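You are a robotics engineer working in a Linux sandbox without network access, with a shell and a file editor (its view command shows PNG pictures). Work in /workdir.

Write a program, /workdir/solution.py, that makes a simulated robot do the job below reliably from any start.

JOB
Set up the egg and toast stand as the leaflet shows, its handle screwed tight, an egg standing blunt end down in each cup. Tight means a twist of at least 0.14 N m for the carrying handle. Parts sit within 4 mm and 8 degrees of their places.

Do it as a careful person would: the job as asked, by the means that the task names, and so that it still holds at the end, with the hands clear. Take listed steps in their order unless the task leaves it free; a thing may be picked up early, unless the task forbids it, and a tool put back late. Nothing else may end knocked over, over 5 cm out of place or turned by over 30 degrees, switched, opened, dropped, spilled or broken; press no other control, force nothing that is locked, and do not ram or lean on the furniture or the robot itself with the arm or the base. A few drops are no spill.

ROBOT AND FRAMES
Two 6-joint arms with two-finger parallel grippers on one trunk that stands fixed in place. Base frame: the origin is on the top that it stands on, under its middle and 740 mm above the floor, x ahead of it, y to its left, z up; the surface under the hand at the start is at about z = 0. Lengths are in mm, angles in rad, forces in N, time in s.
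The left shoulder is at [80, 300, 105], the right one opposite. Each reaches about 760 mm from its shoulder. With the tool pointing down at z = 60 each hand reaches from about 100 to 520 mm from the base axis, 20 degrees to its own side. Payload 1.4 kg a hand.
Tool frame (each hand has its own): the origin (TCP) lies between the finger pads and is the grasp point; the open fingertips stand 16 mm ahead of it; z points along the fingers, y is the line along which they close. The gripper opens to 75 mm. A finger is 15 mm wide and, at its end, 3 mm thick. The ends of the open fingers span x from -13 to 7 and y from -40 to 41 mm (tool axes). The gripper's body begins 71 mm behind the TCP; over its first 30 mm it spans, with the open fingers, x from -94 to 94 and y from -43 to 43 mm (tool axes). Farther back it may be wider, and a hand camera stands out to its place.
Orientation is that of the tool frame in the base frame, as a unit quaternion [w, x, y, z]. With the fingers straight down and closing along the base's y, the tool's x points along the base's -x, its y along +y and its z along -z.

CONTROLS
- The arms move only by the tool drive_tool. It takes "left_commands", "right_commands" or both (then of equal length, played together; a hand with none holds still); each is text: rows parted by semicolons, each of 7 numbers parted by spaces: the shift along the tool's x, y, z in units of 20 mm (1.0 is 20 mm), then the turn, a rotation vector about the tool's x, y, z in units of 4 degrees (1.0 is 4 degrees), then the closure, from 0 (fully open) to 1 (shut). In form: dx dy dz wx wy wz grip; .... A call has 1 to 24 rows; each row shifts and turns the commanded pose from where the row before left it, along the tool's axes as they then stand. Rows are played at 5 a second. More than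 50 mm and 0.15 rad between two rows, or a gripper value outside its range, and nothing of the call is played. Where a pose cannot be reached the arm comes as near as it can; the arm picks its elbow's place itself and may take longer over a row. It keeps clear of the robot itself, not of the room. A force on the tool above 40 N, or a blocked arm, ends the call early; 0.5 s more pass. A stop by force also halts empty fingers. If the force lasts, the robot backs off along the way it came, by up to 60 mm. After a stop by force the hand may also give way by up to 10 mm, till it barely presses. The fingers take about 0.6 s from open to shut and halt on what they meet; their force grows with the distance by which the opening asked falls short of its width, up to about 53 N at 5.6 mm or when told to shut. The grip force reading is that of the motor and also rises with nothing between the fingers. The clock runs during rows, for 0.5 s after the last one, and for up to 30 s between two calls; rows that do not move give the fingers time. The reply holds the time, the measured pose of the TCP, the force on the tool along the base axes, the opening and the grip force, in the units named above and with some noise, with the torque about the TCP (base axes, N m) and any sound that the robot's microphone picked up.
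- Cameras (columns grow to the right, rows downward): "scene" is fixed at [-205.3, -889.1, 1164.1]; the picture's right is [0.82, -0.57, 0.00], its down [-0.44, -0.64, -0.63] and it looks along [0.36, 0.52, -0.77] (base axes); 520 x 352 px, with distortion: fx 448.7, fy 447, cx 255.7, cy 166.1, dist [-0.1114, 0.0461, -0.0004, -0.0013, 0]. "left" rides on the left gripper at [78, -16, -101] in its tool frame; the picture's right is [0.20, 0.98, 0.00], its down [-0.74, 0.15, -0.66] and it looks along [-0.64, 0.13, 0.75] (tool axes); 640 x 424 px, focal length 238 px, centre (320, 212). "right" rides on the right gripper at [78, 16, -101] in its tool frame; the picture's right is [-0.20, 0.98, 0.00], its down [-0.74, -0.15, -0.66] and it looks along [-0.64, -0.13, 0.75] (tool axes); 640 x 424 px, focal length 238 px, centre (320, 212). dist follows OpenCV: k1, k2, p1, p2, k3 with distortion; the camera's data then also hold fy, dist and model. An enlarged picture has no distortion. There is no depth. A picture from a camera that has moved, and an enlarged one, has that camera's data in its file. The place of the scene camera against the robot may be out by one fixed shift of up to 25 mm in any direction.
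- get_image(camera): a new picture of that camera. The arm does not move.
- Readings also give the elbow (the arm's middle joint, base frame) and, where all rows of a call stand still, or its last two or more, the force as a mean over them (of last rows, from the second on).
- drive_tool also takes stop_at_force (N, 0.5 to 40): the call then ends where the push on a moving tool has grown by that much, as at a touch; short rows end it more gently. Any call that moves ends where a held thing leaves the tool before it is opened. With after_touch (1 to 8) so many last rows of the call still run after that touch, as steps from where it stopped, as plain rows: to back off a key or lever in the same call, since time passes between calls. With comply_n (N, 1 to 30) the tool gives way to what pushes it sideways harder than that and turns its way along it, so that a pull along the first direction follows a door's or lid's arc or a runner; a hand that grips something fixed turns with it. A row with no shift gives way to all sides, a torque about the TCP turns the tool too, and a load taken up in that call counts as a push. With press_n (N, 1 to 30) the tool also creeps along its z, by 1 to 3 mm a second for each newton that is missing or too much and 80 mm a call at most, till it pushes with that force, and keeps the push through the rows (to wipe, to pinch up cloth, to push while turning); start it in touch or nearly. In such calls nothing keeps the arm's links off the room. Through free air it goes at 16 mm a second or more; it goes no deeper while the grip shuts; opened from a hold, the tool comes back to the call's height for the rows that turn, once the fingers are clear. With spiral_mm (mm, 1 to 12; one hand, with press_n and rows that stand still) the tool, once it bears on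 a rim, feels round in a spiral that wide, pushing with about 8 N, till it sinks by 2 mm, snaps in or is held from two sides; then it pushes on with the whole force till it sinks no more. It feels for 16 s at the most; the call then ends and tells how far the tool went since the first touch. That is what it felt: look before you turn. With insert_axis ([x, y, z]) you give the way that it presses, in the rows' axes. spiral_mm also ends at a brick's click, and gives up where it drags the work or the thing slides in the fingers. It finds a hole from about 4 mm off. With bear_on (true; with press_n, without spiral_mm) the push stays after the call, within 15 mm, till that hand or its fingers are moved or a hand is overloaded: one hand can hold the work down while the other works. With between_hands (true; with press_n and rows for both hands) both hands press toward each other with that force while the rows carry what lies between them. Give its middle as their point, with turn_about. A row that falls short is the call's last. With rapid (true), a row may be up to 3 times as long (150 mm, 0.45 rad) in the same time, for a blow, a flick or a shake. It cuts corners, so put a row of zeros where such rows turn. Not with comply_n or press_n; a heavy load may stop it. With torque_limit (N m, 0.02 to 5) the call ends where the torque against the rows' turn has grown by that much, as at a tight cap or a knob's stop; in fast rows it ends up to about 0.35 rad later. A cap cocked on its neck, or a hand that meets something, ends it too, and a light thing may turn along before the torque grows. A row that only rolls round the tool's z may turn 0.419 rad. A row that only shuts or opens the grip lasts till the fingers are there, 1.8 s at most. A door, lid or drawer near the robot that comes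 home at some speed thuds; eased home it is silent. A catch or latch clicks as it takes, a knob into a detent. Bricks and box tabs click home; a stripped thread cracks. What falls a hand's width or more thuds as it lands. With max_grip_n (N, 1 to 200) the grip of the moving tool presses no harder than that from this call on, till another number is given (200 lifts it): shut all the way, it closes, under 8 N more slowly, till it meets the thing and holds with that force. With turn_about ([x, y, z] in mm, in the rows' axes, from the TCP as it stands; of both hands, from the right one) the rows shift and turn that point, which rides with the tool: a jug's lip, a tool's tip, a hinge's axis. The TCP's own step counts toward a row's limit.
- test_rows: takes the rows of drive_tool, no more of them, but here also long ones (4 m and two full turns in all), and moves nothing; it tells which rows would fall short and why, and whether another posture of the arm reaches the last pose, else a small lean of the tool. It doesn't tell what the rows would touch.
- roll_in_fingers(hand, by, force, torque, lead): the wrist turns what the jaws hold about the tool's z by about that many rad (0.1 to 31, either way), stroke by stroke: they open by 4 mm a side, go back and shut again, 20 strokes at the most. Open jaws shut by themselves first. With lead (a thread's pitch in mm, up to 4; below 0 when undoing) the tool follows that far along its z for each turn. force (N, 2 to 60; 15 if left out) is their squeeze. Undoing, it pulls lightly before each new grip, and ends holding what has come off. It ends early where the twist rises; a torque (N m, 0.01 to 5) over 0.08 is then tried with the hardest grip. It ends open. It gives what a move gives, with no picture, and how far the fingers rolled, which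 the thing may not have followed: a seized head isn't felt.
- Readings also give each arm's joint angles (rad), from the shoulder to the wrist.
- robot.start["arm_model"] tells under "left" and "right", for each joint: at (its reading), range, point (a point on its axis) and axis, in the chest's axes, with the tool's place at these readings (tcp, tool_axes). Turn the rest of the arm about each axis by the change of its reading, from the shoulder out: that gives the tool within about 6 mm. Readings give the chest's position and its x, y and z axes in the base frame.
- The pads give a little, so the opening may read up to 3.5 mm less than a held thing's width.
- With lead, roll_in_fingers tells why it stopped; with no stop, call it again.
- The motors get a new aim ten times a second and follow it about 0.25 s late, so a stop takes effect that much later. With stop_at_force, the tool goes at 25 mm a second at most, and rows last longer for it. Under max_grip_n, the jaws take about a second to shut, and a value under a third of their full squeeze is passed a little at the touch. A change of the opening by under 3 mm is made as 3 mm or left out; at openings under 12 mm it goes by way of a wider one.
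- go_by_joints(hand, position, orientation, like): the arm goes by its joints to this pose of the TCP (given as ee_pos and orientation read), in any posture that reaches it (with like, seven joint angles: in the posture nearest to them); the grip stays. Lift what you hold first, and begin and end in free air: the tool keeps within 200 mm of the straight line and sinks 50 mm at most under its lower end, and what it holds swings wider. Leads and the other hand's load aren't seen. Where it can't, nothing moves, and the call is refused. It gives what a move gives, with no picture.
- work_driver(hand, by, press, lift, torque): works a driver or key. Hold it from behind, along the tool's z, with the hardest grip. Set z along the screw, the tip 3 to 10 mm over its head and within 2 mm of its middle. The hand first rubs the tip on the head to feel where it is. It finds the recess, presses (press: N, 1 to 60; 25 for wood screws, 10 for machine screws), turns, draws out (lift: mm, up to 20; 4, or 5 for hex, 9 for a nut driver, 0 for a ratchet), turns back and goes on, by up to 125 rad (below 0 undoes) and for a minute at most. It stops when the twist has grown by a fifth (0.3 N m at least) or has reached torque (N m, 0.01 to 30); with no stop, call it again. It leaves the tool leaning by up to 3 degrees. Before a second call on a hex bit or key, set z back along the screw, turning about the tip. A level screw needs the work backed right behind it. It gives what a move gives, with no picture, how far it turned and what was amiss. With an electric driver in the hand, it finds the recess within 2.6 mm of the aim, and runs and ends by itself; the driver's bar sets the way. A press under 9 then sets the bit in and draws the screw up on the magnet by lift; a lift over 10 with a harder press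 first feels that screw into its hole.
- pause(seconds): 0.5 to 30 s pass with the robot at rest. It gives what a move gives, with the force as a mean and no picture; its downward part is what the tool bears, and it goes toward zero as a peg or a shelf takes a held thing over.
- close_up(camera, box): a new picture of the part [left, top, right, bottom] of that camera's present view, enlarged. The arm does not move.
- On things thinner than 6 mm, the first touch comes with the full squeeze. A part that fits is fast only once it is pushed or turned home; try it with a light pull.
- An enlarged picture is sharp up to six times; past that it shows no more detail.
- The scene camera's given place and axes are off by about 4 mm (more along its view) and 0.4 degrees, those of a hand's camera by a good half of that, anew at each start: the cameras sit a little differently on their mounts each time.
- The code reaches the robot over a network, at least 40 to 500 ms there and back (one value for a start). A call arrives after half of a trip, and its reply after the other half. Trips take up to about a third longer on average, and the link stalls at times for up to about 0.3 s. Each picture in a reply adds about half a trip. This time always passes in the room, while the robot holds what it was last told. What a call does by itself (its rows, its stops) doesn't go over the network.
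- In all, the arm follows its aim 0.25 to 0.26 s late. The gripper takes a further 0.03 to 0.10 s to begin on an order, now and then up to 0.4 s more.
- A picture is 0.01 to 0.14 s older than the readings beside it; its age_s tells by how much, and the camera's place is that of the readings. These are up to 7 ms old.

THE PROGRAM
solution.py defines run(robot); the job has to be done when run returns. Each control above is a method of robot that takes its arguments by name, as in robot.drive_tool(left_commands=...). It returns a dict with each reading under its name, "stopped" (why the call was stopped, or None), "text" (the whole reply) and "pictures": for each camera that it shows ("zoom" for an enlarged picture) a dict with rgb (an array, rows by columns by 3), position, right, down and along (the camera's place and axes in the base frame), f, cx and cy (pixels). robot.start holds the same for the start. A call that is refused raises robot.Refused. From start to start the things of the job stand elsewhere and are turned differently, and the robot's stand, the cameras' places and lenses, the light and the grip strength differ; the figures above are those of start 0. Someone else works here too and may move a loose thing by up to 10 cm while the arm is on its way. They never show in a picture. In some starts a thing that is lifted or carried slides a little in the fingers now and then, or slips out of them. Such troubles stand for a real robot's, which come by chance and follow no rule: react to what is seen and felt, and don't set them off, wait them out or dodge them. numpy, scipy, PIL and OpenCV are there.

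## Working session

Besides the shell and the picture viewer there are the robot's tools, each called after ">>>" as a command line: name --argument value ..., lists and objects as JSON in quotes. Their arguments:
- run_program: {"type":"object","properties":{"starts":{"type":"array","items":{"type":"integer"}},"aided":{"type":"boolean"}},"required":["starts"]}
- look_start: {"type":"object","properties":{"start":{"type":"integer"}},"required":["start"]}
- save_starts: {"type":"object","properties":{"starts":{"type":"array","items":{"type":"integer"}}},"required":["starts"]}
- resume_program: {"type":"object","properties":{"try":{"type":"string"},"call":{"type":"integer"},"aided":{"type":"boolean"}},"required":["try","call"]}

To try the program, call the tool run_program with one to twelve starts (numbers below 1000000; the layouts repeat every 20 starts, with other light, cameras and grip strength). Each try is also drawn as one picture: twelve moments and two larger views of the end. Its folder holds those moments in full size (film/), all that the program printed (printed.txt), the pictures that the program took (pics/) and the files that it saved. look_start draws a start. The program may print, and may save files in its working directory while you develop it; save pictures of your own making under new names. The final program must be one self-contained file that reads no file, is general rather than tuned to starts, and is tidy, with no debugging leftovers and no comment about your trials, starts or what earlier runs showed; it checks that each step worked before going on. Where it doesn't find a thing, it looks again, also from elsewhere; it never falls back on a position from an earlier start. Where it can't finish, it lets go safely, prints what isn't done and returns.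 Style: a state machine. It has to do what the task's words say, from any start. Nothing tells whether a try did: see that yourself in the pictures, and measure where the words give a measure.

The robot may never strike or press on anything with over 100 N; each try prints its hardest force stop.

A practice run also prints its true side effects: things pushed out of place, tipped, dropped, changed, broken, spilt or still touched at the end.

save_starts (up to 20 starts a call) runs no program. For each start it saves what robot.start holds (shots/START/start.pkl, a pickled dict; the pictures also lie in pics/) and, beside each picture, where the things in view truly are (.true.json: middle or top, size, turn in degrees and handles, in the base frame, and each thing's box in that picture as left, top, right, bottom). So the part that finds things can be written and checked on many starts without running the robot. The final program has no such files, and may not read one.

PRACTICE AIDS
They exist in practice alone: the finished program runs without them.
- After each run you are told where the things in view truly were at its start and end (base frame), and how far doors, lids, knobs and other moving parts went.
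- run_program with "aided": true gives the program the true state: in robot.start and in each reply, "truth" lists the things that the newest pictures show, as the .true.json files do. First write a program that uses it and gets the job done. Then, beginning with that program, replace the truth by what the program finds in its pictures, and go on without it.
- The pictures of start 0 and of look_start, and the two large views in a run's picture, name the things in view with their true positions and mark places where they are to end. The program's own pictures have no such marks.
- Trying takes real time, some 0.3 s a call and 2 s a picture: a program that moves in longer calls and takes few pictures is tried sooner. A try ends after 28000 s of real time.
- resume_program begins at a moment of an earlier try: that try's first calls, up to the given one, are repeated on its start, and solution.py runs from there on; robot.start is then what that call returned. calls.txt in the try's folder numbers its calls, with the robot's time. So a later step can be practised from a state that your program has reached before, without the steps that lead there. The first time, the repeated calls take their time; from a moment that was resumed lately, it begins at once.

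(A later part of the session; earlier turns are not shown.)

>>> run_program --starts '[0,2,3,5,7,18]' --aided true

```text
start 0: the program ran to its end; ended at 2406 s after 1319 calls; force stops 0; side effects: none; picture: runs/028_start0/film.png
truly, at the start (base frame, mm): cruet base middle [367.0, -199.0, 17.0], turned 175.0 degrees; toast hoop middle [436.0, 212.0, 47.0], turned -92.0 degrees; egg cup middle [267.0, -386.0, 25.0], turned -92.0 degrees; boiled egg middle [457.0, -394.0, 31.0], turned -92.0 degrees; egg spoon middle [263.0, 213.0, 57.0], turned -92.0 degrees; toast hoop middle [435.0, 167.0, 47.0], turned -92.0 degrees; egg cup middle [265.0, -468.0, 25.0], turned -92.0 degrees; boiled egg middle [379.0, -392.0, 31.0], turned -92.0 degrees; egg spoon middle [261.0, 153.0, 57.0], turned -92.0 degrees; toast hoop middle [433.0, 122.0, 47.0], turned -92.0 degrees; egg cup middle [228.0, -562.0, 25.0], turned -155.0 degrees; boiled egg middle [455.0, -474.0, 31.0], turned -92.0 degrees; egg spoon middle [259.0, 93.0, 57.0], turned -92.0 degrees; toast hoop middle [432.0, 77.0, 47.0], turned -92.0 degrees; egg cup middle [323.0, -549.0, 25.0], turned -9.0 degrees; boiled egg middle [377.0, -472.0, 31.0], turned -92.0 degrees
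truly, at the end (base frame, mm): cruet base middle [367.0, -199.0, 17.0], turned 175.0 degrees; egg cup middle [462.0, -167.0, 29.0], turned -20.0 degrees; boiled egg middle [277.0, -152.0, 63.0], turned 159.0 degrees; egg spoon middle [324.0, -254.0, 61.0], turned 175.0 degrees; toast hoop middle [418.0, -203.0, 51.0], turned -5.0 degrees; egg cup middle [456.0, -246.0, 29.0], turned -126.0 degrees; boiled egg middle [463.0, -168.0, 63.0], turned -80.0 degrees; egg spoon middle [334.0, -137.0, 61.0], turned 176.0 degrees; toast hoop middle [339.0, -196.0, 51.0], turned 175.0 degrees; egg cup middle [278.0, -151.0, 29.0], turned -111.0 degrees; boiled egg middle [270.0, -231.0, 63.0], turned -19.0 degrees; egg spoon middle [398.0, -258.0, 61.0], turned -7.0 degrees; toast hoop middle [395.0, -201.0, 51.0], turned 175.0 degrees; egg cup middle [270.0, -231.0, 29.0], turned 122.0 degrees; boiled egg middle [456.0, -247.0, 63.0], turned 174.0 degrees; egg spoon middle [410.0, -144.0, 61.0], turned 175.0 degrees
Setback: own drop
One hoop is nowhere to be seen.
One hoop is nowhere to be seen.
Setback: own drop
Setback: the salt pot is not where it was let go
Setback: the right arm was stopped: out of reach
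Setback: the right arm was stopped: out of reach
Setback: the right arm was stopped: out of reach
Setback: the right arm was stopped: out of reach
Setback: the right arm was stopped: out of reach
Setback: the right arm was stopped: out of reach
Setback: the right arm was stopped: out of reach
Setback: own drop
Setback: the cup is not in the fingers as it should be
Setback: own drop
Setback: the egg is not in the fingers as it should be
Setback: own drop
Setback: the spoon does not go home
Setback: the spoon cannot be seated as it is held
Setback: the spoon does not go in
Setback: the spoon does not go in
Not done: hoop.

start 2: the program ran to its end; ended at 2962 s after 1551 calls; force stops 0; side effects: none; picture: runs/028_start2/film.png
truly, at the start (base frame, mm): cruet base middle [298.0, -197.0, 17.0], turned -164.0 degrees; toast hoop middle [361.0, 213.0, 47.0], turned -92.0 degrees; egg cup middle [193.0, -391.0, 25.0], turned -87.0 degrees; boiled egg middle [383.0, -384.0, 31.0], turned -87.0 degrees; egg spoon middle [188.0, 214.0, 57.0], turned -92.0 degrees; toast hoop middle [359.0, 168.0, 47.0], turned -92.0 degrees; egg cup middle [198.0, -474.0, 25.0], turned -87.0 degrees; boiled egg middle [305.0, -388.0, 31.0], turned -87.0 degrees; egg spoon middle [186.0, 154.0, 57.0], turned -92.0 degrees; toast hoop middle [358.0, 123.0, 47.0], turned -92.0 degrees; egg cup middle [211.0, -588.0, 25.0], turned 104.0 degrees; boiled egg middle [388.0, -464.0, 31.0], turned -87.0 degrees; egg spoon middle [184.0, 94.0, 57.0], turned -92.0 degrees; toast hoop middle [356.0, 78.0, 47.0], turned -92.0 degrees; egg cup middle [276.0, -549.0, 25.0], turned 5.0 degrees; boiled egg middle [310.0, -468.0, 31.0], turned -87.0 degrees
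truly, at the end (base frame, mm): cruet base middle [298.0, -197.0, 17.0], turned -164.0 degrees; toast hoop middle [344.0, -184.0, 51.0], turned -164.0 degrees; egg cup middle [220.0, -261.0, 29.0], turned -151.0 degrees; boiled egg middle [399.0, -210.0, 64.0], turned 2.0 degrees; toast hoop middle [252.0, -211.0, 51.0], turned -164.0 degrees; egg cup middle [377.0, -133.0, 29.0], turned -26.0 degrees; boiled egg middle [377.0, -133.0, 63.0], turned -117.0 degrees; toast hoop middle [274.0, -204.0, 51.0], turned -164.0 degrees; egg cup middle [399.0, -211.0, 29.0], turned 165.0 degrees; boiled egg middle [220.0, -261.0, 63.0], turned -177.0 degrees; egg spoon middle [183.0, 93.0, 57.0], turned -92.0 degrees; toast hoop middle [320.0, -192.0, 51.0], turned 16.0 degrees; egg cup middle [198.0, -185.0, 29.0], turned 172.0 degrees; boiled egg middle [198.0, -184.0, 63.0], turned 79.0 degrees; egg spoon middle [155.0, -103.0, 5.0], turned 18.0 degrees; salt pot middle [284.0, -146.0, 37.0], turned 68.0 degrees
Setback: own drop
Setback: the hoop is not in the fingers as it should be
Setback: the hoop is not in the fingers as it should be
Setback: the hoop is not where it was
Setback: the hoop is not where it was
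Setback: the hoop is not where it was
Setback: the hoop is not where it was
Setback: the hoop is not in the fingers as it should be
Setback: the hoop is not in the fingers as it should be
Setback: the hoop is not where it was let go
Setback: own drop
Setback: own drop
Setback: own drop
Setback: the egg is not in the fingers as it should be
Setback: own drop
Setback: the spoon does not show in the fingers
Setback: the spoon cannot be seated as it is held
Setback: the spoon cannot be seated as it is held
Setback: the spoon cannot be seated as it is held
Setback: something is in the way of the spoon
Setback: the spoon cannot be seated as it is held
Setback: the spoon cannot be seated as it is held
Setback: the spoon cannot be seated as it is held
Setback: something is in the way of the spoon
Setback: the spoon cannot be seated as it is held
Setback: something is in the way of the spoon
Setback: the spoon cannot be seated as it is held
Setback: something is in the way of the spoon
Setback: the spoon cannot be seated as it is held
Setback: the spoon cannot be seated as it is held
Setback: the spoon cannot be seated as it is held
Setback: the spoon does not show in the fingers
Setback: the spoon does not show in the fingers
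Setback: something is in the way of the spoon
Setback: the spoon does not show in the fingers
Setback: the spoon is not where it was
Setback: the base is not where it was
Setback: the base is not where it was
Setback: the spoon does not go in
Setback: the spoon cannot be seated as it is held
Not done: spoon, spoon, spoon, spoon.

start 3: the program ran to its end; ended at 1812 s after 981 calls; force stops 0; side effects: none; picture: runs/028_start3/film.png
truly, at the start (base frame, mm): cruet base middle [311.0, -292.0, 17.0], turned 16.0 degrees; toast hoop middle [443.0, 110.0, 47.0], turned -90.0 degrees; egg cup middle [293.0, -463.0, 25.0], turned 171.0 degrees; boiled egg middle [463.0, -500.0, 31.0], turned -90.0 degrees; egg spoon middle [270.0, 105.0, 57.0], turned -90.0 degrees; toast hoop middle [443.0, 65.0, 47.0], turned -90.0 degrees; egg cup middle [273.0, -580.0, 25.0], turned -90.0 degrees; boiled egg middle [385.0, -500.0, 31.0], turned -90.0 degrees; egg spoon middle [270.0, 45.0, 57.0], turned -90.0 degrees; toast hoop middle [443.0, 20.0, 47.0], turned -90.0 degrees; boiled egg middle [463.0, -580.0, 31.0], turned -90.0 degrees; egg spoon middle [270.0, -15.0, 57.0], turned -90.0 degrees; toast hoop middle [443.0, -25.0, 47.0], turned -90.0 degrees; egg cup middle [357.0, -667.0, 25.0], turned -90.0 degrees; boiled egg middle [385.0, -580.0, 31.0], turned -90.0 degrees; egg spoon middle [270.0, -75.0, 57.0], turned -90.0 degrees
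truly, at the end (base frame, mm): cruet base middle [311.0, -291.0, 17.0], turned 16.0 degrees; toast hoop middle [268.0, -304.0, 51.0], turned -164.0 degrees; egg cup middle [389.0, -227.0, 29.0], turned -143.0 degrees; boiled egg middle [233.0, -356.0, 63.0], turned -64.0 degrees; egg spoon middle [257.0, -245.0, 61.0], turned -164.0 degrees; toast hoop middle [356.0, -278.0, 51.0], turned -164.0 degrees; egg cup middle [232.0, -355.0, 29.0], turned -152.0 degrees; boiled egg middle [411.0, -304.0, 63.0], turned -133.0 degrees; egg spoon middle [290.0, -358.0, 61.0], turned -164.0 degrees; toast hoop middle [287.0, -298.0, 51.0], turned -164.0 degrees; egg cup middle [411.0, -304.0, 29.0], turned -114.0 degrees; boiled egg middle [211.0, -279.0, 63.0], turned -89.0 degrees; egg spoon middle [331.0, -224.0, 61.0], turned -164.0 degrees; toast hoop middle [335.0, -284.0, 51.0], turned -164.0 degrees; egg cup middle [211.0, -279.0, 29.0], turned 159.0 degrees; boiled egg middle [389.0, -226.0, 63.0], turned 94.0 degrees
Setback: own drop
Setback: the left arm has no free way
Setback: the left arm has no free way
Setback: the left arm has no free way
Setback: the left arm has no free way
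Setback: own drop
Setback: the hoop is not where it was let go
Setback: own drop
Setback: the cup is not in the fingers as it should be
Setback: own drop
Setback: own drop
The stand is set up.

start 5: the program ran to its end; ended at 1493 s after 1044 calls; force stops 0; side effects: none; picture: runs/028_start5/film.png
truly, at the start (base frame, mm): cruet base middle [389.0, -189.0, 17.0], turned -66.0 degrees; toast hoop middle [443.0, 210.0, 47.0], turned -90.0 degrees; egg cup middle [273.0, -397.0, 25.0], turned -90.0 degrees; boiled egg middle [463.0, -400.0, 31.0], turned -90.0 degrees; egg spoon middle [270.0, 205.0, 57.0], turned -90.0 degrees; toast hoop middle [443.0, 165.0, 47.0], turned -90.0 degrees; egg cup middle [273.0, -480.0, 25.0], turned -90.0 degrees; boiled egg middle [385.0, -400.0, 31.0], turned -90.0 degrees; egg spoon middle [270.0, 145.0, 57.0], turned -90.0 degrees; toast hoop middle [443.0, 120.0, 47.0], turned -90.0 degrees; egg cup middle [162.0, -481.0, 21.0], turned -33.0 degrees; boiled egg middle [463.0, -480.0, 31.0], turned -90.0 degrees; egg spoon middle [270.0, 85.0, 57.0], turned -90.0 degrees; toast hoop middle [443.0, 75.0, 47.0], turned -90.0 degrees; egg cup middle [357.0, -567.0, 25.0], turned -90.0 degrees; boiled egg middle [385.0, -480.0, 31.0], turned -90.0 degrees
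truly, at the end (base frame, mm): cruet base middle [389.0, -189.0, 17.0], turned -66.0 degrees; toast hoop middle [377.0, -164.0, 51.0], turned -66.0 degrees; egg cup middle [387.0, -88.0, 29.0], turned -36.0 degrees; boiled egg middle [314.0, -120.0, 63.0], turned -91.0 degrees; egg spoon middle [320.0, -179.0, 61.0], turned -66.0 degrees; toast hoop middle [369.0, -145.0, 51.0], turned -65.0 degrees; egg cup middle [390.0, -290.0, 29.0], turned -111.0 degrees; boiled egg middle [387.0, -88.0, 63.0], turned -141.0 degrees; egg spoon middle [350.0, -247.0, 61.0], turned -66.0 degrees; toast hoop middle [409.0, -233.0, 51.0], turned -66.0 degrees; egg cup middle [463.0, -258.0, 29.0], turned 18.0 degrees; boiled egg middle [391.0, -291.0, 63.0], turned 129.0 degrees; egg spoon middle [427.0, -130.0, 61.0], turned 114.0 degrees; toast hoop middle [399.0, -211.0, 51.0], turned -66.0 degrees; egg cup middle [314.0, -120.0, 29.0], turned 64.0 degrees; boiled egg middle [463.0, -258.0, 63.0], turned -67.0 degrees
Setback: own drop
Setback: the hoop does not go in
Setback: own drop
Setback: own drop
Setback: the cup is not in the fingers as it should be
Setback: own drop
Setback: own drop
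Setback: something is in the way of the spoon
Setback: the base is not where it was
Setback: the base is not where it was
The stand is set up.

start 7: the program ran to its end; ended at 1495 s after 986 calls; force stops 0; side effects: none; picture: runs/028_start7/film.png
truly, at the start (base frame, mm): cruet base middle [350.0, -270.0, 17.0], turned -6.0 degrees; toast hoop middle [435.0, 159.0, 47.0], turned -91.0 degrees; egg cup middle [263.0, -441.0, 25.0], turned -88.0 degrees; boiled egg middle [453.0, -437.0, 31.0], turned -88.0 degrees; egg spoon middle [262.0, 156.0, 57.0], turned -91.0 degrees; toast hoop middle [434.0, 114.0, 47.0], turned -91.0 degrees; egg cup middle [267.0, -547.0, 25.0], turned -141.0 degrees; boiled egg middle [375.0, -440.0, 31.0], turned -88.0 degrees; egg spoon middle [261.0, 96.0, 57.0], turned -91.0 degrees; toast hoop middle [434.0, 69.0, 47.0], turned -91.0 degrees; egg cup middle [236.0, -647.0, 25.0], turned 142.0 degrees; boiled egg middle [456.0, -517.0, 31.0], turned -88.0 degrees; egg spoon middle [260.0, 36.0, 57.0], turned -91.0 degrees; egg cup middle [353.0, -608.0, 25.0], turned -88.0 degrees; boiled egg middle [378.0, -520.0, 31.0], turned -88.0 degrees; egg spoon middle [259.0, -24.0, 57.0], turned -91.0 degrees
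truly, at the end (base frame, mm): cruet base middle [350.0, -270.0, 17.0], turned -6.0 degrees; toast hoop middle [303.0, -265.0, 51.0], turned 174.0 degrees; egg cup middle [447.0, -239.0, 29.0], turned -79.0 degrees; boiled egg middle [262.0, -221.0, 63.0], turned 115.0 degrees; egg spoon middle [307.0, -325.0, 61.0], turned 174.0 degrees; toast hoop middle [400.0, -275.0, 51.0], turned -6.0 degrees; egg cup middle [439.0, -320.0, 29.0], turned -112.0 degrees; boiled egg middle [447.0, -239.0, 63.0], turned -79.0 degrees; egg spoon middle [319.0, -207.0, 61.0], turned 174.0 degrees; toast hoop middle [322.0, -268.0, 51.0], turned 174.0 degrees; egg cup middle [262.0, -221.0, 29.0], turned -29.0 degrees; boiled egg middle [254.0, -300.0, 64.0], turned -19.0 degrees; egg spoon middle [383.0, -332.0, 61.0], turned 174.0 degrees; toast hoop middle [372.0, -272.0, 51.0], turned -6.0 degrees; egg cup middle [254.0, -300.0, 29.0], turned -4.0 degrees; boiled egg middle [439.0, -319.0, 63.0], turned -52.0 degrees
Setback: own drop
Setback: own drop
Setback: own drop
Setback: the cup is not where it was let go
Setback: own drop
Setback: the egg is not in the fingers as it should be
Setback: own drop
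The stand is set up.

start 18: the program ran to its end; ended at 1498 s after 926 calls; force stops 0; side effects: none; picture: runs/028_start18/film.png
truly, at the start (base frame, mm): cruet base middle [313.0, -188.0, 17.0], turned -12.0 degrees; toast hoop middle [426.0, 193.0, 47.0], turned -98.0 degrees; egg cup middle [262.0, -378.0, 25.0], turned -93.0 degrees; boiled egg middle [451.0, -392.0, 31.0], turned -93.0 degrees; egg spoon middle [254.0, 213.0, 57.0], turned -98.0 degrees; toast hoop middle [420.0, 149.0, 47.0], turned -98.0 degrees; egg cup middle [257.0, -461.0, 25.0], turned -93.0 degrees; boiled egg middle [374.0, -388.0, 31.0], turned -93.0 degrees; egg spoon middle [246.0, 154.0, 57.0], turned -98.0 degrees; toast hoop middle [414.0, 104.0, 47.0], turned -98.0 degrees; egg cup middle [225.0, -527.0, 25.0], turned -30.0 degrees; boiled egg middle [447.0, -472.0, 31.0], turned -93.0 degrees; egg spoon middle [237.0, 94.0, 57.0], turned -98.0 degrees; toast hoop middle [407.0, 60.0, 47.0], turned -98.0 degrees; egg cup middle [366.0, -546.0, 25.0], turned -96.0 degrees; boiled egg middle [369.0, -467.0, 31.0], turned -93.0 degrees
truly, at the end (base frame, mm): cruet base middle [313.0, -188.0, 17.0], turned -12.0 degrees; toast hoop middle [359.0, -197.0, 51.0], turned 168.0 degrees; egg cup middle [411.0, -167.0, 29.0], turned -45.0 degrees; boiled egg middle [214.0, -209.0, 63.0], turned 150.0 degrees; egg spoon middle [338.0, -253.0, 61.0], turned 169.0 degrees; toast hoop middle [269.0, -179.0, 51.0], turned 168.0 degrees; egg cup middle [230.0, -130.0, 29.0], turned 91.0 degrees; boiled egg middle [395.0, -246.0, 63.0], turned -165.0 degrees; egg spoon middle [288.0, -122.0, 61.0], turned 168.0 degrees; toast hoop middle [288.0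, -183.0, 51.0], turned 168.0 degrees; egg cup middle [395.0, -246.0, 29.0], turned 64.0 degrees; boiled egg middle [230.0, -129.0, 63.0], turned -57.0 degrees; egg spoon middle [524.0, 394.0, 5.0], turned -31.0 degrees; toast hoop middle [340.0, -193.0, 51.0], turned 168.0 degrees; egg cup middle [214.0, -209.0, 29.0], turned 117.0 degrees; boiled egg middle [411.0, -167.0, 63.0], turned -90.0 degrees
Setback: own drop
Setback: own drop
Setback: own drop
Setback: the cup is not in the fingers as it should be
Setback: own drop
Setback: the egg is not in the fingers as it should be
Setback: the egg cannot be seated as it is held
Setback: the egg cannot be seated as it is held
Setback: own drop
Setback: the right arm has no free way
Setback: the left arm was stopped: out of reach
Setback: the spoon is not where it was let go
Not done: spoon.
```

```bash
cd /workdir && ls && wc src/* && ls runs | tail -8
```

```text
Resume: RESUME=("12:11",call) in an exp file (call must be a state boundary, "==" lines in log.txt) + resume_program. SKIP=(kinds) skips steps. tools/fits.py run cols width ids draws logged fits; tools/tw.py truth_job(layout); tools/planall.py.
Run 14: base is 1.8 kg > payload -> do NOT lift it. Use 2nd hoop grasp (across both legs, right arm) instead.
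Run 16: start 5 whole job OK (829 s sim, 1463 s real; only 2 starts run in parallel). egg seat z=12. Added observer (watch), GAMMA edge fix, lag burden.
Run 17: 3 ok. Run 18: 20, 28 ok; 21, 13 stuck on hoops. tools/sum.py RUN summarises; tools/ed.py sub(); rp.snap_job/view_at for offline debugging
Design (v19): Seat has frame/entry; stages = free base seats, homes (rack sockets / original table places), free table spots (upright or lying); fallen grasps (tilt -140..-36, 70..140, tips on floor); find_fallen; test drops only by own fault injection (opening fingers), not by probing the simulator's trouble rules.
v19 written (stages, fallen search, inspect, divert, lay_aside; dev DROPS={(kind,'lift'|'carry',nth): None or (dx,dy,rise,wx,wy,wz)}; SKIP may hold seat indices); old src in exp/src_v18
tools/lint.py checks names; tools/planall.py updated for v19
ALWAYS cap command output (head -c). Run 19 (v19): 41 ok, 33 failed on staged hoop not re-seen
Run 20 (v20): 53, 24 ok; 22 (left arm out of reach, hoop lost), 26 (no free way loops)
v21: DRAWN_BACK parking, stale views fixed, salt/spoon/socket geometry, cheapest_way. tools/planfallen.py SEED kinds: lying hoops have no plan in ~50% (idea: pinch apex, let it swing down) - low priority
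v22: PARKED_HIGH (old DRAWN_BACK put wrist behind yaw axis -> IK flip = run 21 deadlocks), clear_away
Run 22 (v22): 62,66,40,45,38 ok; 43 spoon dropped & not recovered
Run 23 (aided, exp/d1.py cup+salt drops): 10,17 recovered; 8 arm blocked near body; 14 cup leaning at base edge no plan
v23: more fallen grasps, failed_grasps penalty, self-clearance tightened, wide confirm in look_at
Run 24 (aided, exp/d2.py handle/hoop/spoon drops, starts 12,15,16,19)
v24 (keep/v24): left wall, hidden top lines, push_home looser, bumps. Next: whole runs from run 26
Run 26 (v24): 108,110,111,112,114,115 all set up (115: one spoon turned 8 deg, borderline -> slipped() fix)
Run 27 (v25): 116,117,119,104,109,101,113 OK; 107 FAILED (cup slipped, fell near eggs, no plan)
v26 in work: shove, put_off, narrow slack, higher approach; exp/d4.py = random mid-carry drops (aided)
__pycache__
exp
keep
pics
runs
shots
solution.py
src
start0
tools
v
   164    756   5315 src/1_geometry.py
   205   1315  10200 src/2_shapes.py
   252   1786  13783 src/3_vision.py
    96    601   4699 src/4_calibration.py
   374   2269  18073 src/5_world.py
   228   1251  11126 src/6_motion.py
   254   1621  14848 src/7_eyes.py
   383   2412  21728 src/8_hands.py
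   408   2220  20744 src/9_job.py
  2364  14231 120516 total
027_start117
027_start119
028_start0
028_start18
028_start2
028_start3
028_start5
028_start7
```

```bash
cd /workdir && cat src/9_job.py
```

```text
# ---------------------------------------------------------------- searching

LOOSE = {"handle": "rack", "egg": "tray", "cup": "tray", "salt pot": "tray"}
TRAY_AREAS = {"rack": (120, 500, -150, 330), "tray": (120, 500, -750, -300)}


class Search:
    """Looks for landmarks and parts, and from elsewhere if they do not show."""

    def __init__(self, world, motion, eyes, hands):
        self.world, self.motion, self.eyes, self.hands = world, motion, eyes, hands

    def view_from(self, hand, target, distance, side=Z, roll=None, around=None):
        self.motion.park(OTHER[hand])
        self.motion.visit(hand, self.eyes.viewpoints(hand, target, distance, side, roll, count=4))
        return self.view(hand, around)

    def view(self, camera, around=None):
        view = self.eyes.look(camera, around)
        self.eyes.orient(view)
        return view

    def trays(self):
        world, eyes = self.world, self.eyes
        for yaw in (None, 0.0, -0.7, 0.6):
            if yaw is not None:
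                self.motion.travel("left", np.r_[min(yaw, 0.0), PARKED[1:]])
                self.motion.travel("right", np.r_[yaw, PARKED[1:]])
            view = eyes.first["scene"] if yaw is None else eyes.look("scene")
            for name in sorted(TRAY_AREAS.keys() - world.landmarks):
                eyes.find_landmark(view, name, TRAY_AREAS[name], np.arange(-24, 25, 3) * DEG)
            if world.landmarks >= TRAY_AREAS.keys():
                return
        raise Setback("the trays are not to be seen")

    def base(self):
        """Finds the base and which way it faces, and gives the views that were taken for it."""
        world, eyes = self.world, self.eyes
        between = (world.frame("rack")[:3, 3] + world.frame("tray")[:3, 3]) / 2
        faced, views = False, []
        for roll, aside in ((1.3, 0), (0, 0), (-1.3, 0), (0.6, -70), (-0.6, 70), (1.3, -120)):
            target = world.frame("base")[:3, 3] if "base" in world.landmarks else between + aside * X
            view = self.view_from("right", target, 300, Z, roll)
            if "base" in world.landmarks or eyes.find_landmark(view, "base", square(between, 180), np.arange(0, 360, 3) * DEG):
                faced = faced or eyes.face_base(view)
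                views.append(view)
            if faced and len(views) >= 3:
                return views
        world.landmarks.discard("base")
        raise Setback("the base is not to be seen")

    def follow_landmarks(self):
        """Sees whether the base and the trays are where they were, and follows one that was moved."""
        view = self.eyes.look("scene")
        for name, seen in self.eyes.orient(view).items():
            if seen is False:
                self.eyes.follow_landmark(view, name)
        for hand in SIDE:
            if self.world.held(hand):
                view = self.eyes.look(hand)
                if self.eyes.sight(view, "base") is False:
                    self.eyes.follow_landmark(view, "base")

    def harvest(self, view):
        """Forgets the loose parts that a view shows to be gone, and notes the missing ones that stand in it."""
        world = self.world
        for part in [part for part in world.parts if part.frame == "table" and part.kind.name in LOOSE and world.surveyed]:
            if self.eyes.share(view, part) > 0.85 and self.hands.spot(view, part, 5) is False:
                world.forget(part)
        for name, home in LOOSE.items():
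            kind = KINDS[name]
            if world.missing(kind):
                fits = self.eyes.find_standing(view, kind, square(world.frame(home)[:3, 3], 380))
                world.parts += [Part(kind, "table", fit.pose) for fit in fits[:world.missing(kind)]]

    def standing_parts(self, kinds, places):
        """Looks over the trays for the parts that stand loose, and then from above some places."""
        world = self.world
        for home in sorted({LOOSE[kind.name] for kind in kinds}):
            self.harvest(self.view("scene", apply(world.frame(home), box((-300, 190), (-200, 200), (0, 100)))))
        for place in places:
            if any(world.missing(kind) for kind in kinds):
                self.harvest(self.view_from("left" if place[1] > 0 else "right", place, 300))

    def lost_part(self, kind, place):
        """Looks from several sides for a part that stands in a seat, stands loose or has fallen near a place."""
        world, hand = self.world, "left" if place[1] > 0 else "right"
        across, around = unit(np.cross(Z, place - ARM_FOOT[hand])), place + box((-150, 150), (-150, 150), (0, 70))
        views = [self.view_from(hand, place, 270, Z + 0.35 * side * across) for side in (1, -1)]
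        self.motion.park(hand)
        views.append(self.view("scene", around))
        for seat in world.free_seats(kind):
            part = Part(kind, seat.frame, seat.pose)
            if seat.frame != "table" and world.missing(kind) and self.eyes.refit(
                    part, views, self.hands.looseness(part) + spread([1, 1, 3], 0.01), support=0.68):
                world.add(kind, world.pose(part))
        while world.missing(kind) and (fit := self.eyes.find_fallen(views, kind, square(place, 150))):
            log("FALLEN", kind.name, apply(fit.pose, kind.shape.middle), tilt_of(fit.pose) / DEG, bearing(fit.pose[:3, 2]) / DEG, fit.supports, fit=(fit, views))  # DEV
            part, middle = Part(kind, "table", fit.pose), apply(fit.pose, kind.shape.middle)
            if fit.support < 0.7 and not self.hands.spot(self.view_from(hand, middle, 190), part, 3):
                break
            world.add(kind, fit.pose)
        for view in views:
            self.harvest(view)

    def places(self, kind):
        """Where to look for a part, the likeliest places first."""
        world = self.world
        first = world.last_seen.get(kind.name, world.frame(LOOSE.get(kind.name, "rack"))[:3, 3] - 60 * X)
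        others = [world.frame(name)[:3, 3] * [1, 1, 0] + step for name, steps in (
            ("tray", [(50, 0, 0), (-110, 0, 0), (-280, -50, 0), (-60, -170, 0)]),
            ("base", [(40, 0, 0), (-150, 90, 0)]), ("rack", [(40, 0, 0), (-140, 0, 0)])) for step in steps]
        return [first] + sorted((place for place in others if length(place - first) > 60), key=lambda p: length(p - first))


# ---------------------------------------------------------------- the job

MOST_TRIES, MOST_SEARCHES, MOST_SETBACKS, MOST_BUMPS, MOST_INSPECTIONS = 12, 16, 40, 4, 3
EASY = 6.5      # a plan that costs less is not worth a way by a second seat


class Job:
    """The state machine. Each state is a method that returns the next one."""

    def __init__(self, robot):
        self.robot, self.world = robot, World(robot.start)
        self.motion, self.eyes = Motion(robot, self.world), Eyes(robot, self.world)
        self.hands = Hands(self.world, self.motion, self.eyes)
        self.search = Search(self.world, self.motion, self.eyes, self.hands)
        self.wanted = self.plan = None      # the seat to be filled next, and the move that is under way for it
        self.twists, self.tight, self.searches = [], False, dict.fromkeys(KINDS, 0)
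        self.setbacks = self.placings = self.inspections = 0

    def run(self):
        state = self.wake
        state = dev_begin(self) or state  # DEV
        while state:
            log("==", state.__name__)  # DEV
            dev_state(self, state)  # DEV
            try:
                state = state()
            except (Setback, self.robot.Refused) as setback:
                print(f"Setback: {setback}")
                log("SETBACK", setback)  # DEV
                self.setbacks += 1
                hopeful = self.setbacks < MOST_SETBACKS and self.motion.bumps < MOST_BUMPS
                endings = {self.give_up: self.finish, self.finish: self.report}
                state = endings.get(state, self.recover if hopeful else self.give_up)

    # ---- planning and judging

    def open_seats(self):
        return [seat for seat in self.world.seats
                if not seat.done and not seat.put_off and seat.tries < MOST_TRIES and self.world.can_take(seat)]

    def lost_kinds(self):
        return [kind for name, kind in KINDS.items() if self.world.missing(kind) and self.searches[name] < MOST_SEARCHES]

    def stages(self, kind, parts):
        """Seats in which a part can be left to be grasped anew, each with an extra cost."""
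        for seat in self.world.free_seats(kind):
            if seat.frame == "rack" and kind.name == "spoon":
                yield from ((3, replace(seat, pose=seat.pose @ turn(Z, yaw))) for yaw in np.arange(4) * math.pi / 4)
            else:
                yield 0 if seat.frame == "base" else 3, seat
        for hand in SIDE:
            for spot in self.world.free_spots(hand, parts):
                if kind.name in ("handle", "salt pot", "cup"):
                    yield 3, Seat(kind, "table", shift(spot))
                if kind.name != "egg" or parts[0].is_fallen():
                    for yaw in bearing(spot - ARM_FOOT[hand]) - QUARTER + np.array([-1.2, 0, 1.2]):
                        yield 15, Seat(kind, "table", standing(*spot, yaw) @ resting(kind.shape, X, kind.falls[0]))

    def cheapest_way(self, seat, parts, stages, stops, bound=np.inf):
        """The cost and the first move of the best way to a seat with at most so many stops on stages."""
        direct = self.hands.best_plan(parts, seat)
        best = (direct.cost, direct) if direct and direct.cost < bound else (bound, None)
        for extra, stage in stages if stops else []:
            if extra + EASY < best[0] and (first := self.hands.best_plan(parts, stage)):
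                later = [item for item in stages if item[1] is not stage and tilt_of(item[1].pose) < 0.3]
                staged, spent = Part(seat.kind, stage.frame, stage.pose), extra + first.cost
                cost, onward = self.cheapest_way(seat, [staged], later, stops - 1, best[0] - spent)
                best = (spent + cost, first) if onward else best
        return best

    def next_move(self, seat, parts):
        """The best plan that brings one of some parts to a seat, or else to where it can be grasped anew; or None."""
        stages = [item for item in self.stages(seat.kind, parts) if item[1] is not seat]
        return next(filter(None, (self.cheapest_way(seat, parts, stages, stops)[1] for stops in (1, 2, 3))), None)

    def sits_right(self, seat):
        """Whether a seat's part is upright, turned rightly, and down in the seat, which then holds it in its middle."""
        error = inverse(seat.pose) @ seat.part.pose
        turned = abs(wrap(yaw_of(error), math.pi)) if seat.kind.turns < ROUND else 0.0
        log("SEATED", seat.kind.name, True, error[:3, 3], tilt_of(error) / DEG, turned / DEG)  # DEV
        if seat.kind.name == "handle":
            return self.tight and error[2, 3] < 1.5 and tilt_of(error) < 4 * DEG
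        return length(error[:2, 3]) < 6 and error[2, 3] < 4 and max(tilt_of(error), turned) < 7 * DEG

    # ---- states

    def wake(self):
        for hand in SIDE:
            self.motion.relax(hand)
        return self.survey

    def survey(self):
        """Finds the trays, the base and the parts. Seeing the base from several sides also calibrates both arms."""
        world, search = self.world, self.search
        search.trays()
        for seat in world.holders:
            seat.part = Part(seat.kind, seat.frame, seat.pose)
        world.parts = [seat.part for seat in world.holders]
        for view in search.base()[::-1]:
            search.harvest(view)
        for roll in (-1.2, 0.3):
            search.harvest(search.view_from("left", world.frame("base")[:3, 3], 280, Z + 0.7 * Y, roll))
        self.motion.park("left")
        for kind in (KINDS[name] for name in LOOSE):
            if world.missing(kind):
                search.standing_parts([kind], search.places(kind)[:5])
        world.holders += [Seat(egg.kind, "table", egg.pose, 4, part=egg) for egg in world.parts if egg.kind.name == "egg"]
        world.surveyed = True
        return self.choose

    def choose(self):
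        """Picks the next seat, inner and far ones first, and plans a move toward filling it."""
        world, seats = self.world, self.open_seats()
        if not seats:
            return self.inspect
        if self.lost_kinds():
            return self.look_for_part
        seat = self.wanted = min((seat for seat in seats if seat.kind is seats[0].kind), key=lambda seat: (
            abs(seat.pose[0, 3]), -length(world.pose(seat)[:3, 3] - ARM_FOOT["right"])))
        seat.tries += 1
        if seat.kind.name == "handle" and seat.part:
            return self.screw
        if seat.part and self.sits_right(seat):
            seat.done = True
            return self.choose
        parts = [part for part in world.parts if part.kind is seat.kind
                 and not any(other.done and other.part is part for other in world.seats)]
        astray = [part for part in parts if part.is_fallen() or world.ground(world.pose(part)[:3, 3]) == BASE_TOP]
        self.plan = self.next_move(seat, [seat.part] if seat.part else astray[:1] or parts) if parts else None
        if not self.plan and astray and len(parts) > 1 and not seat.part:
            self.plan = self.next_move(seat, [part for part in parts if part is not astray[0]])
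        if not self.plan:
            self.plan = self.hands.best_shove(parts)
            log("NO OPTIONS", seat.kind.name, self.plan and (self.plan.hand, round(self.plan.cost, 1), (self.plan.seat.pose - world.pose(self.plan.part))[:2, 3].round().tolist()))  # DEV
            return self.shove if self.plan else self.put_off
        log("PLAN", seat.kind.name, self.plan.hand, self.plan.width, round(180 - tilt_of(self.plan.grasp) / DEG), self.plan.grasp[:3, 3], "to", self.plan.seat.frame, self.plan.seat.pose[:2, 3], round(tilt_of(self.plan.seat.pose) / DEG), self.plan.seat is not seat, self.plan.cost)  # DEV
        return self.fetch

    def shove(self):
        self.motion.park(OTHER[self.plan.hand])
        self.hands.shove(self.plan)
        return self.choose

    def put_off(self):
        """Leaves a seat till another part has been moved, which may make room for the fingers."""
        self.wanted.put_off = True
        self.wanted.tries -= 1
        return self.choose

    def look_for_part(self):
        kind = self.lost_kinds()[0]
        self.searches[kind.name] += 1
        for place in self.search.places(kind):
            self.search.lost_part(kind, place)
            if not self.world.missing(kind):
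                return self.choose
        print(f"One {kind.name} is nowhere to be seen.")
        self.searches[kind.name] += MOST_SEARCHES // 2
        return self.choose

    def fetch(self):
        self.motion.park(OTHER[self.plan.hand])
        self.placings = 0
        self.hands.pick(self.plan)
        for seat in self.world.seats:
            seat.put_off = False
        return self.place

    def place(self):
        hand, part, seat, hands = self.plan.hand, self.plan.part, self.plan.seat, self.hands
        self.placings += 1
        goal = hands.carry(hand, seat)
        if seat.frame == "table":
            hands.set_down(hand, goal)
        else:
            hands.insert(hand, goal)
            hands.push_home(hand, goal)
        hands.release(hand, seat.frame)
        self.world.occupy(part)
        if seat is self.world.seats[0]:
            return self.screw
        hands.withdraw(hand, part)
        return self.check

    def screw(self):
        """Turns the handle down its stud, stroke by stroke, till it is seen to be down and felt to be tight."""
        hands, part = self.hands, self.wanted.part
        part.width = part.kind.grasps[0].width
        hand = max(SIDE, key=lambda hand: len(hands.stroke(hand, part)))
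        stroke = hands.stroke(hand, part)
        if len(stroke) < 5:
            raise Setback("the handle is too far off to be turned")
        self.plan = Plan(0, hand, part, stroke[len(stroke) // 2], part.width, self.wanted)
        at_knob = [h for h in SIDE if length((self.world.frame(h) - self.world.pose(part) @ self.plan.grasp)[:3, 3]) < 15]
        if hand not in at_knob:
            for other in at_knob:
                hands.withdraw(other, part)
            self.motion.park(OTHER[hand])
            hands.reach_for(self.plan)
        for _ in range(300 // len(stroke)):
            hands.wind_back(hand, part, stroke)
            if not hands.examine(part, [hand]):
                self.world.forget(part)
                raise Setback("the handle is not on its stud")
            self.tight = hands.wind_on(hand, part, stroke, self.twists)
            if self.tight:
                self.motion.open(hand, opening(part.width, TAKING_SLACK))
                hands.withdraw(hand, part)
                return self.check
        raise Setback("the handle does not get tight")

    def check(self):
        """Sees whether the part that was let go stands as it should."""
        part, seat = self.plan.part, self.plan.seat
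        if self.hands.examine(part, [*SIDE, "scene"]) is False:
            self.world.forget(part)
            raise Setback(f"the {part.kind.name} is not where it was let go")
        seat.done = seat is self.wanted and seat.part is part and self.sits_right(seat)
        return self.choose

    def recover(self):
        """Gets the hands clear, and finds out what they still hold and what has been moved."""
        world, motion = self.world, self.motion
        if not world.surveyed:
            return self.survey
        working = self.plan.hand if self.plan else "right"
        if self.plan:
            self.plan.part.fumbled_by += (working,)
        for hand in (OTHER[working], working):
            arm, part = world.arms[hand], world.held(hand)
            if part:
                motion.close(hand, part.kind.squeeze, rows=12)
                part.width = arm.gap
                if arm.gap < 2.2:
                    log("LOST", part.kind.name, world.pose(part)[:3, 3])  # DEV
                    world.forget(part)
            elif arm.closure == 1:
                motion.open(hand, opening(arm.gap, LEAVING_SLACK))
            if hand == working and world.frame(hand)[2, 3] < BASE_TOP + TALLEST + 20:
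                motion.rise(hand, 35, stride=5, free=False)
            motion.clear_away(hand)
        motion.clear_away(OTHER[working])
        self.search.follow_landmarks()
        if world.held(working):
            return self.place if self.placings % 2 or not self.placings else self.divert
        return self.choose

    def divert(self):
        """Finds another seat for a held part that would not go into the one that it was meant for."""
        plan = self.plan
        rated = [(extra + self.hands.aim(plan.hand, stage)[0], stage)
                 for extra, stage in self.stages(plan.part.kind, [plan.part]) if stage is not plan.seat]
        cost, plan.seat = min(rated, key=lambda item: item[0], default=(np.inf, plan.seat))
        if np.isfinite(cost) and self.placings < 4:
            return self.place
        self.hands.lay_aside(plan.hand)
        return self.choose

    def inspect(self):
        """Looks at the stand from several sides, and goes back to whatever does not sit right."""
        world = self.world
        self.inspections += 1
        middle = apply(world.frame("base"), 35 * Z)
        around = apply(world.frame("base"), box((-135, 135), (-90, 90), (0, 100)))
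        views = [self.search.view_from(hand, middle, 270, side, around=around)
                 for hand, side in (("left", Z + Y), ("right", Z - 0.7 * X), ("right", Z - 0.9 * Y))]
        self.motion.park("right")
        views.append(self.search.view("scene", around))
        for seat in [seat for seat in world.seats if seat.done]:
            if self.hands.measure(seat.part, views) is False:
                world.forget(seat.part)
            seat.done = seat.done and self.sits_right(seat)
        log("FINAL", "".join("x" if seat.done else "-" for seat in world.seats))  # DEV
        return self.choose if self.open_seats() and self.inspections < MOST_INSPECTIONS else self.finish

    def give_up(self):
        for hand in SIDE:
            if self.world.held(hand):
                self.hands.lay_aside(hand)
        return self.finish

    def finish(self):
        for hand in (*SIDE, *SIDE):
            self.motion.clear_away(hand)
        return self.report

    def report(self):
        undone = [seat.kind.name for seat in self.world.seats if not seat.done]
        print("Not done: " + ", ".join(undone) + "." if undone else "The stand is set up.")


def run(robot):
    Job(robot).run()
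```

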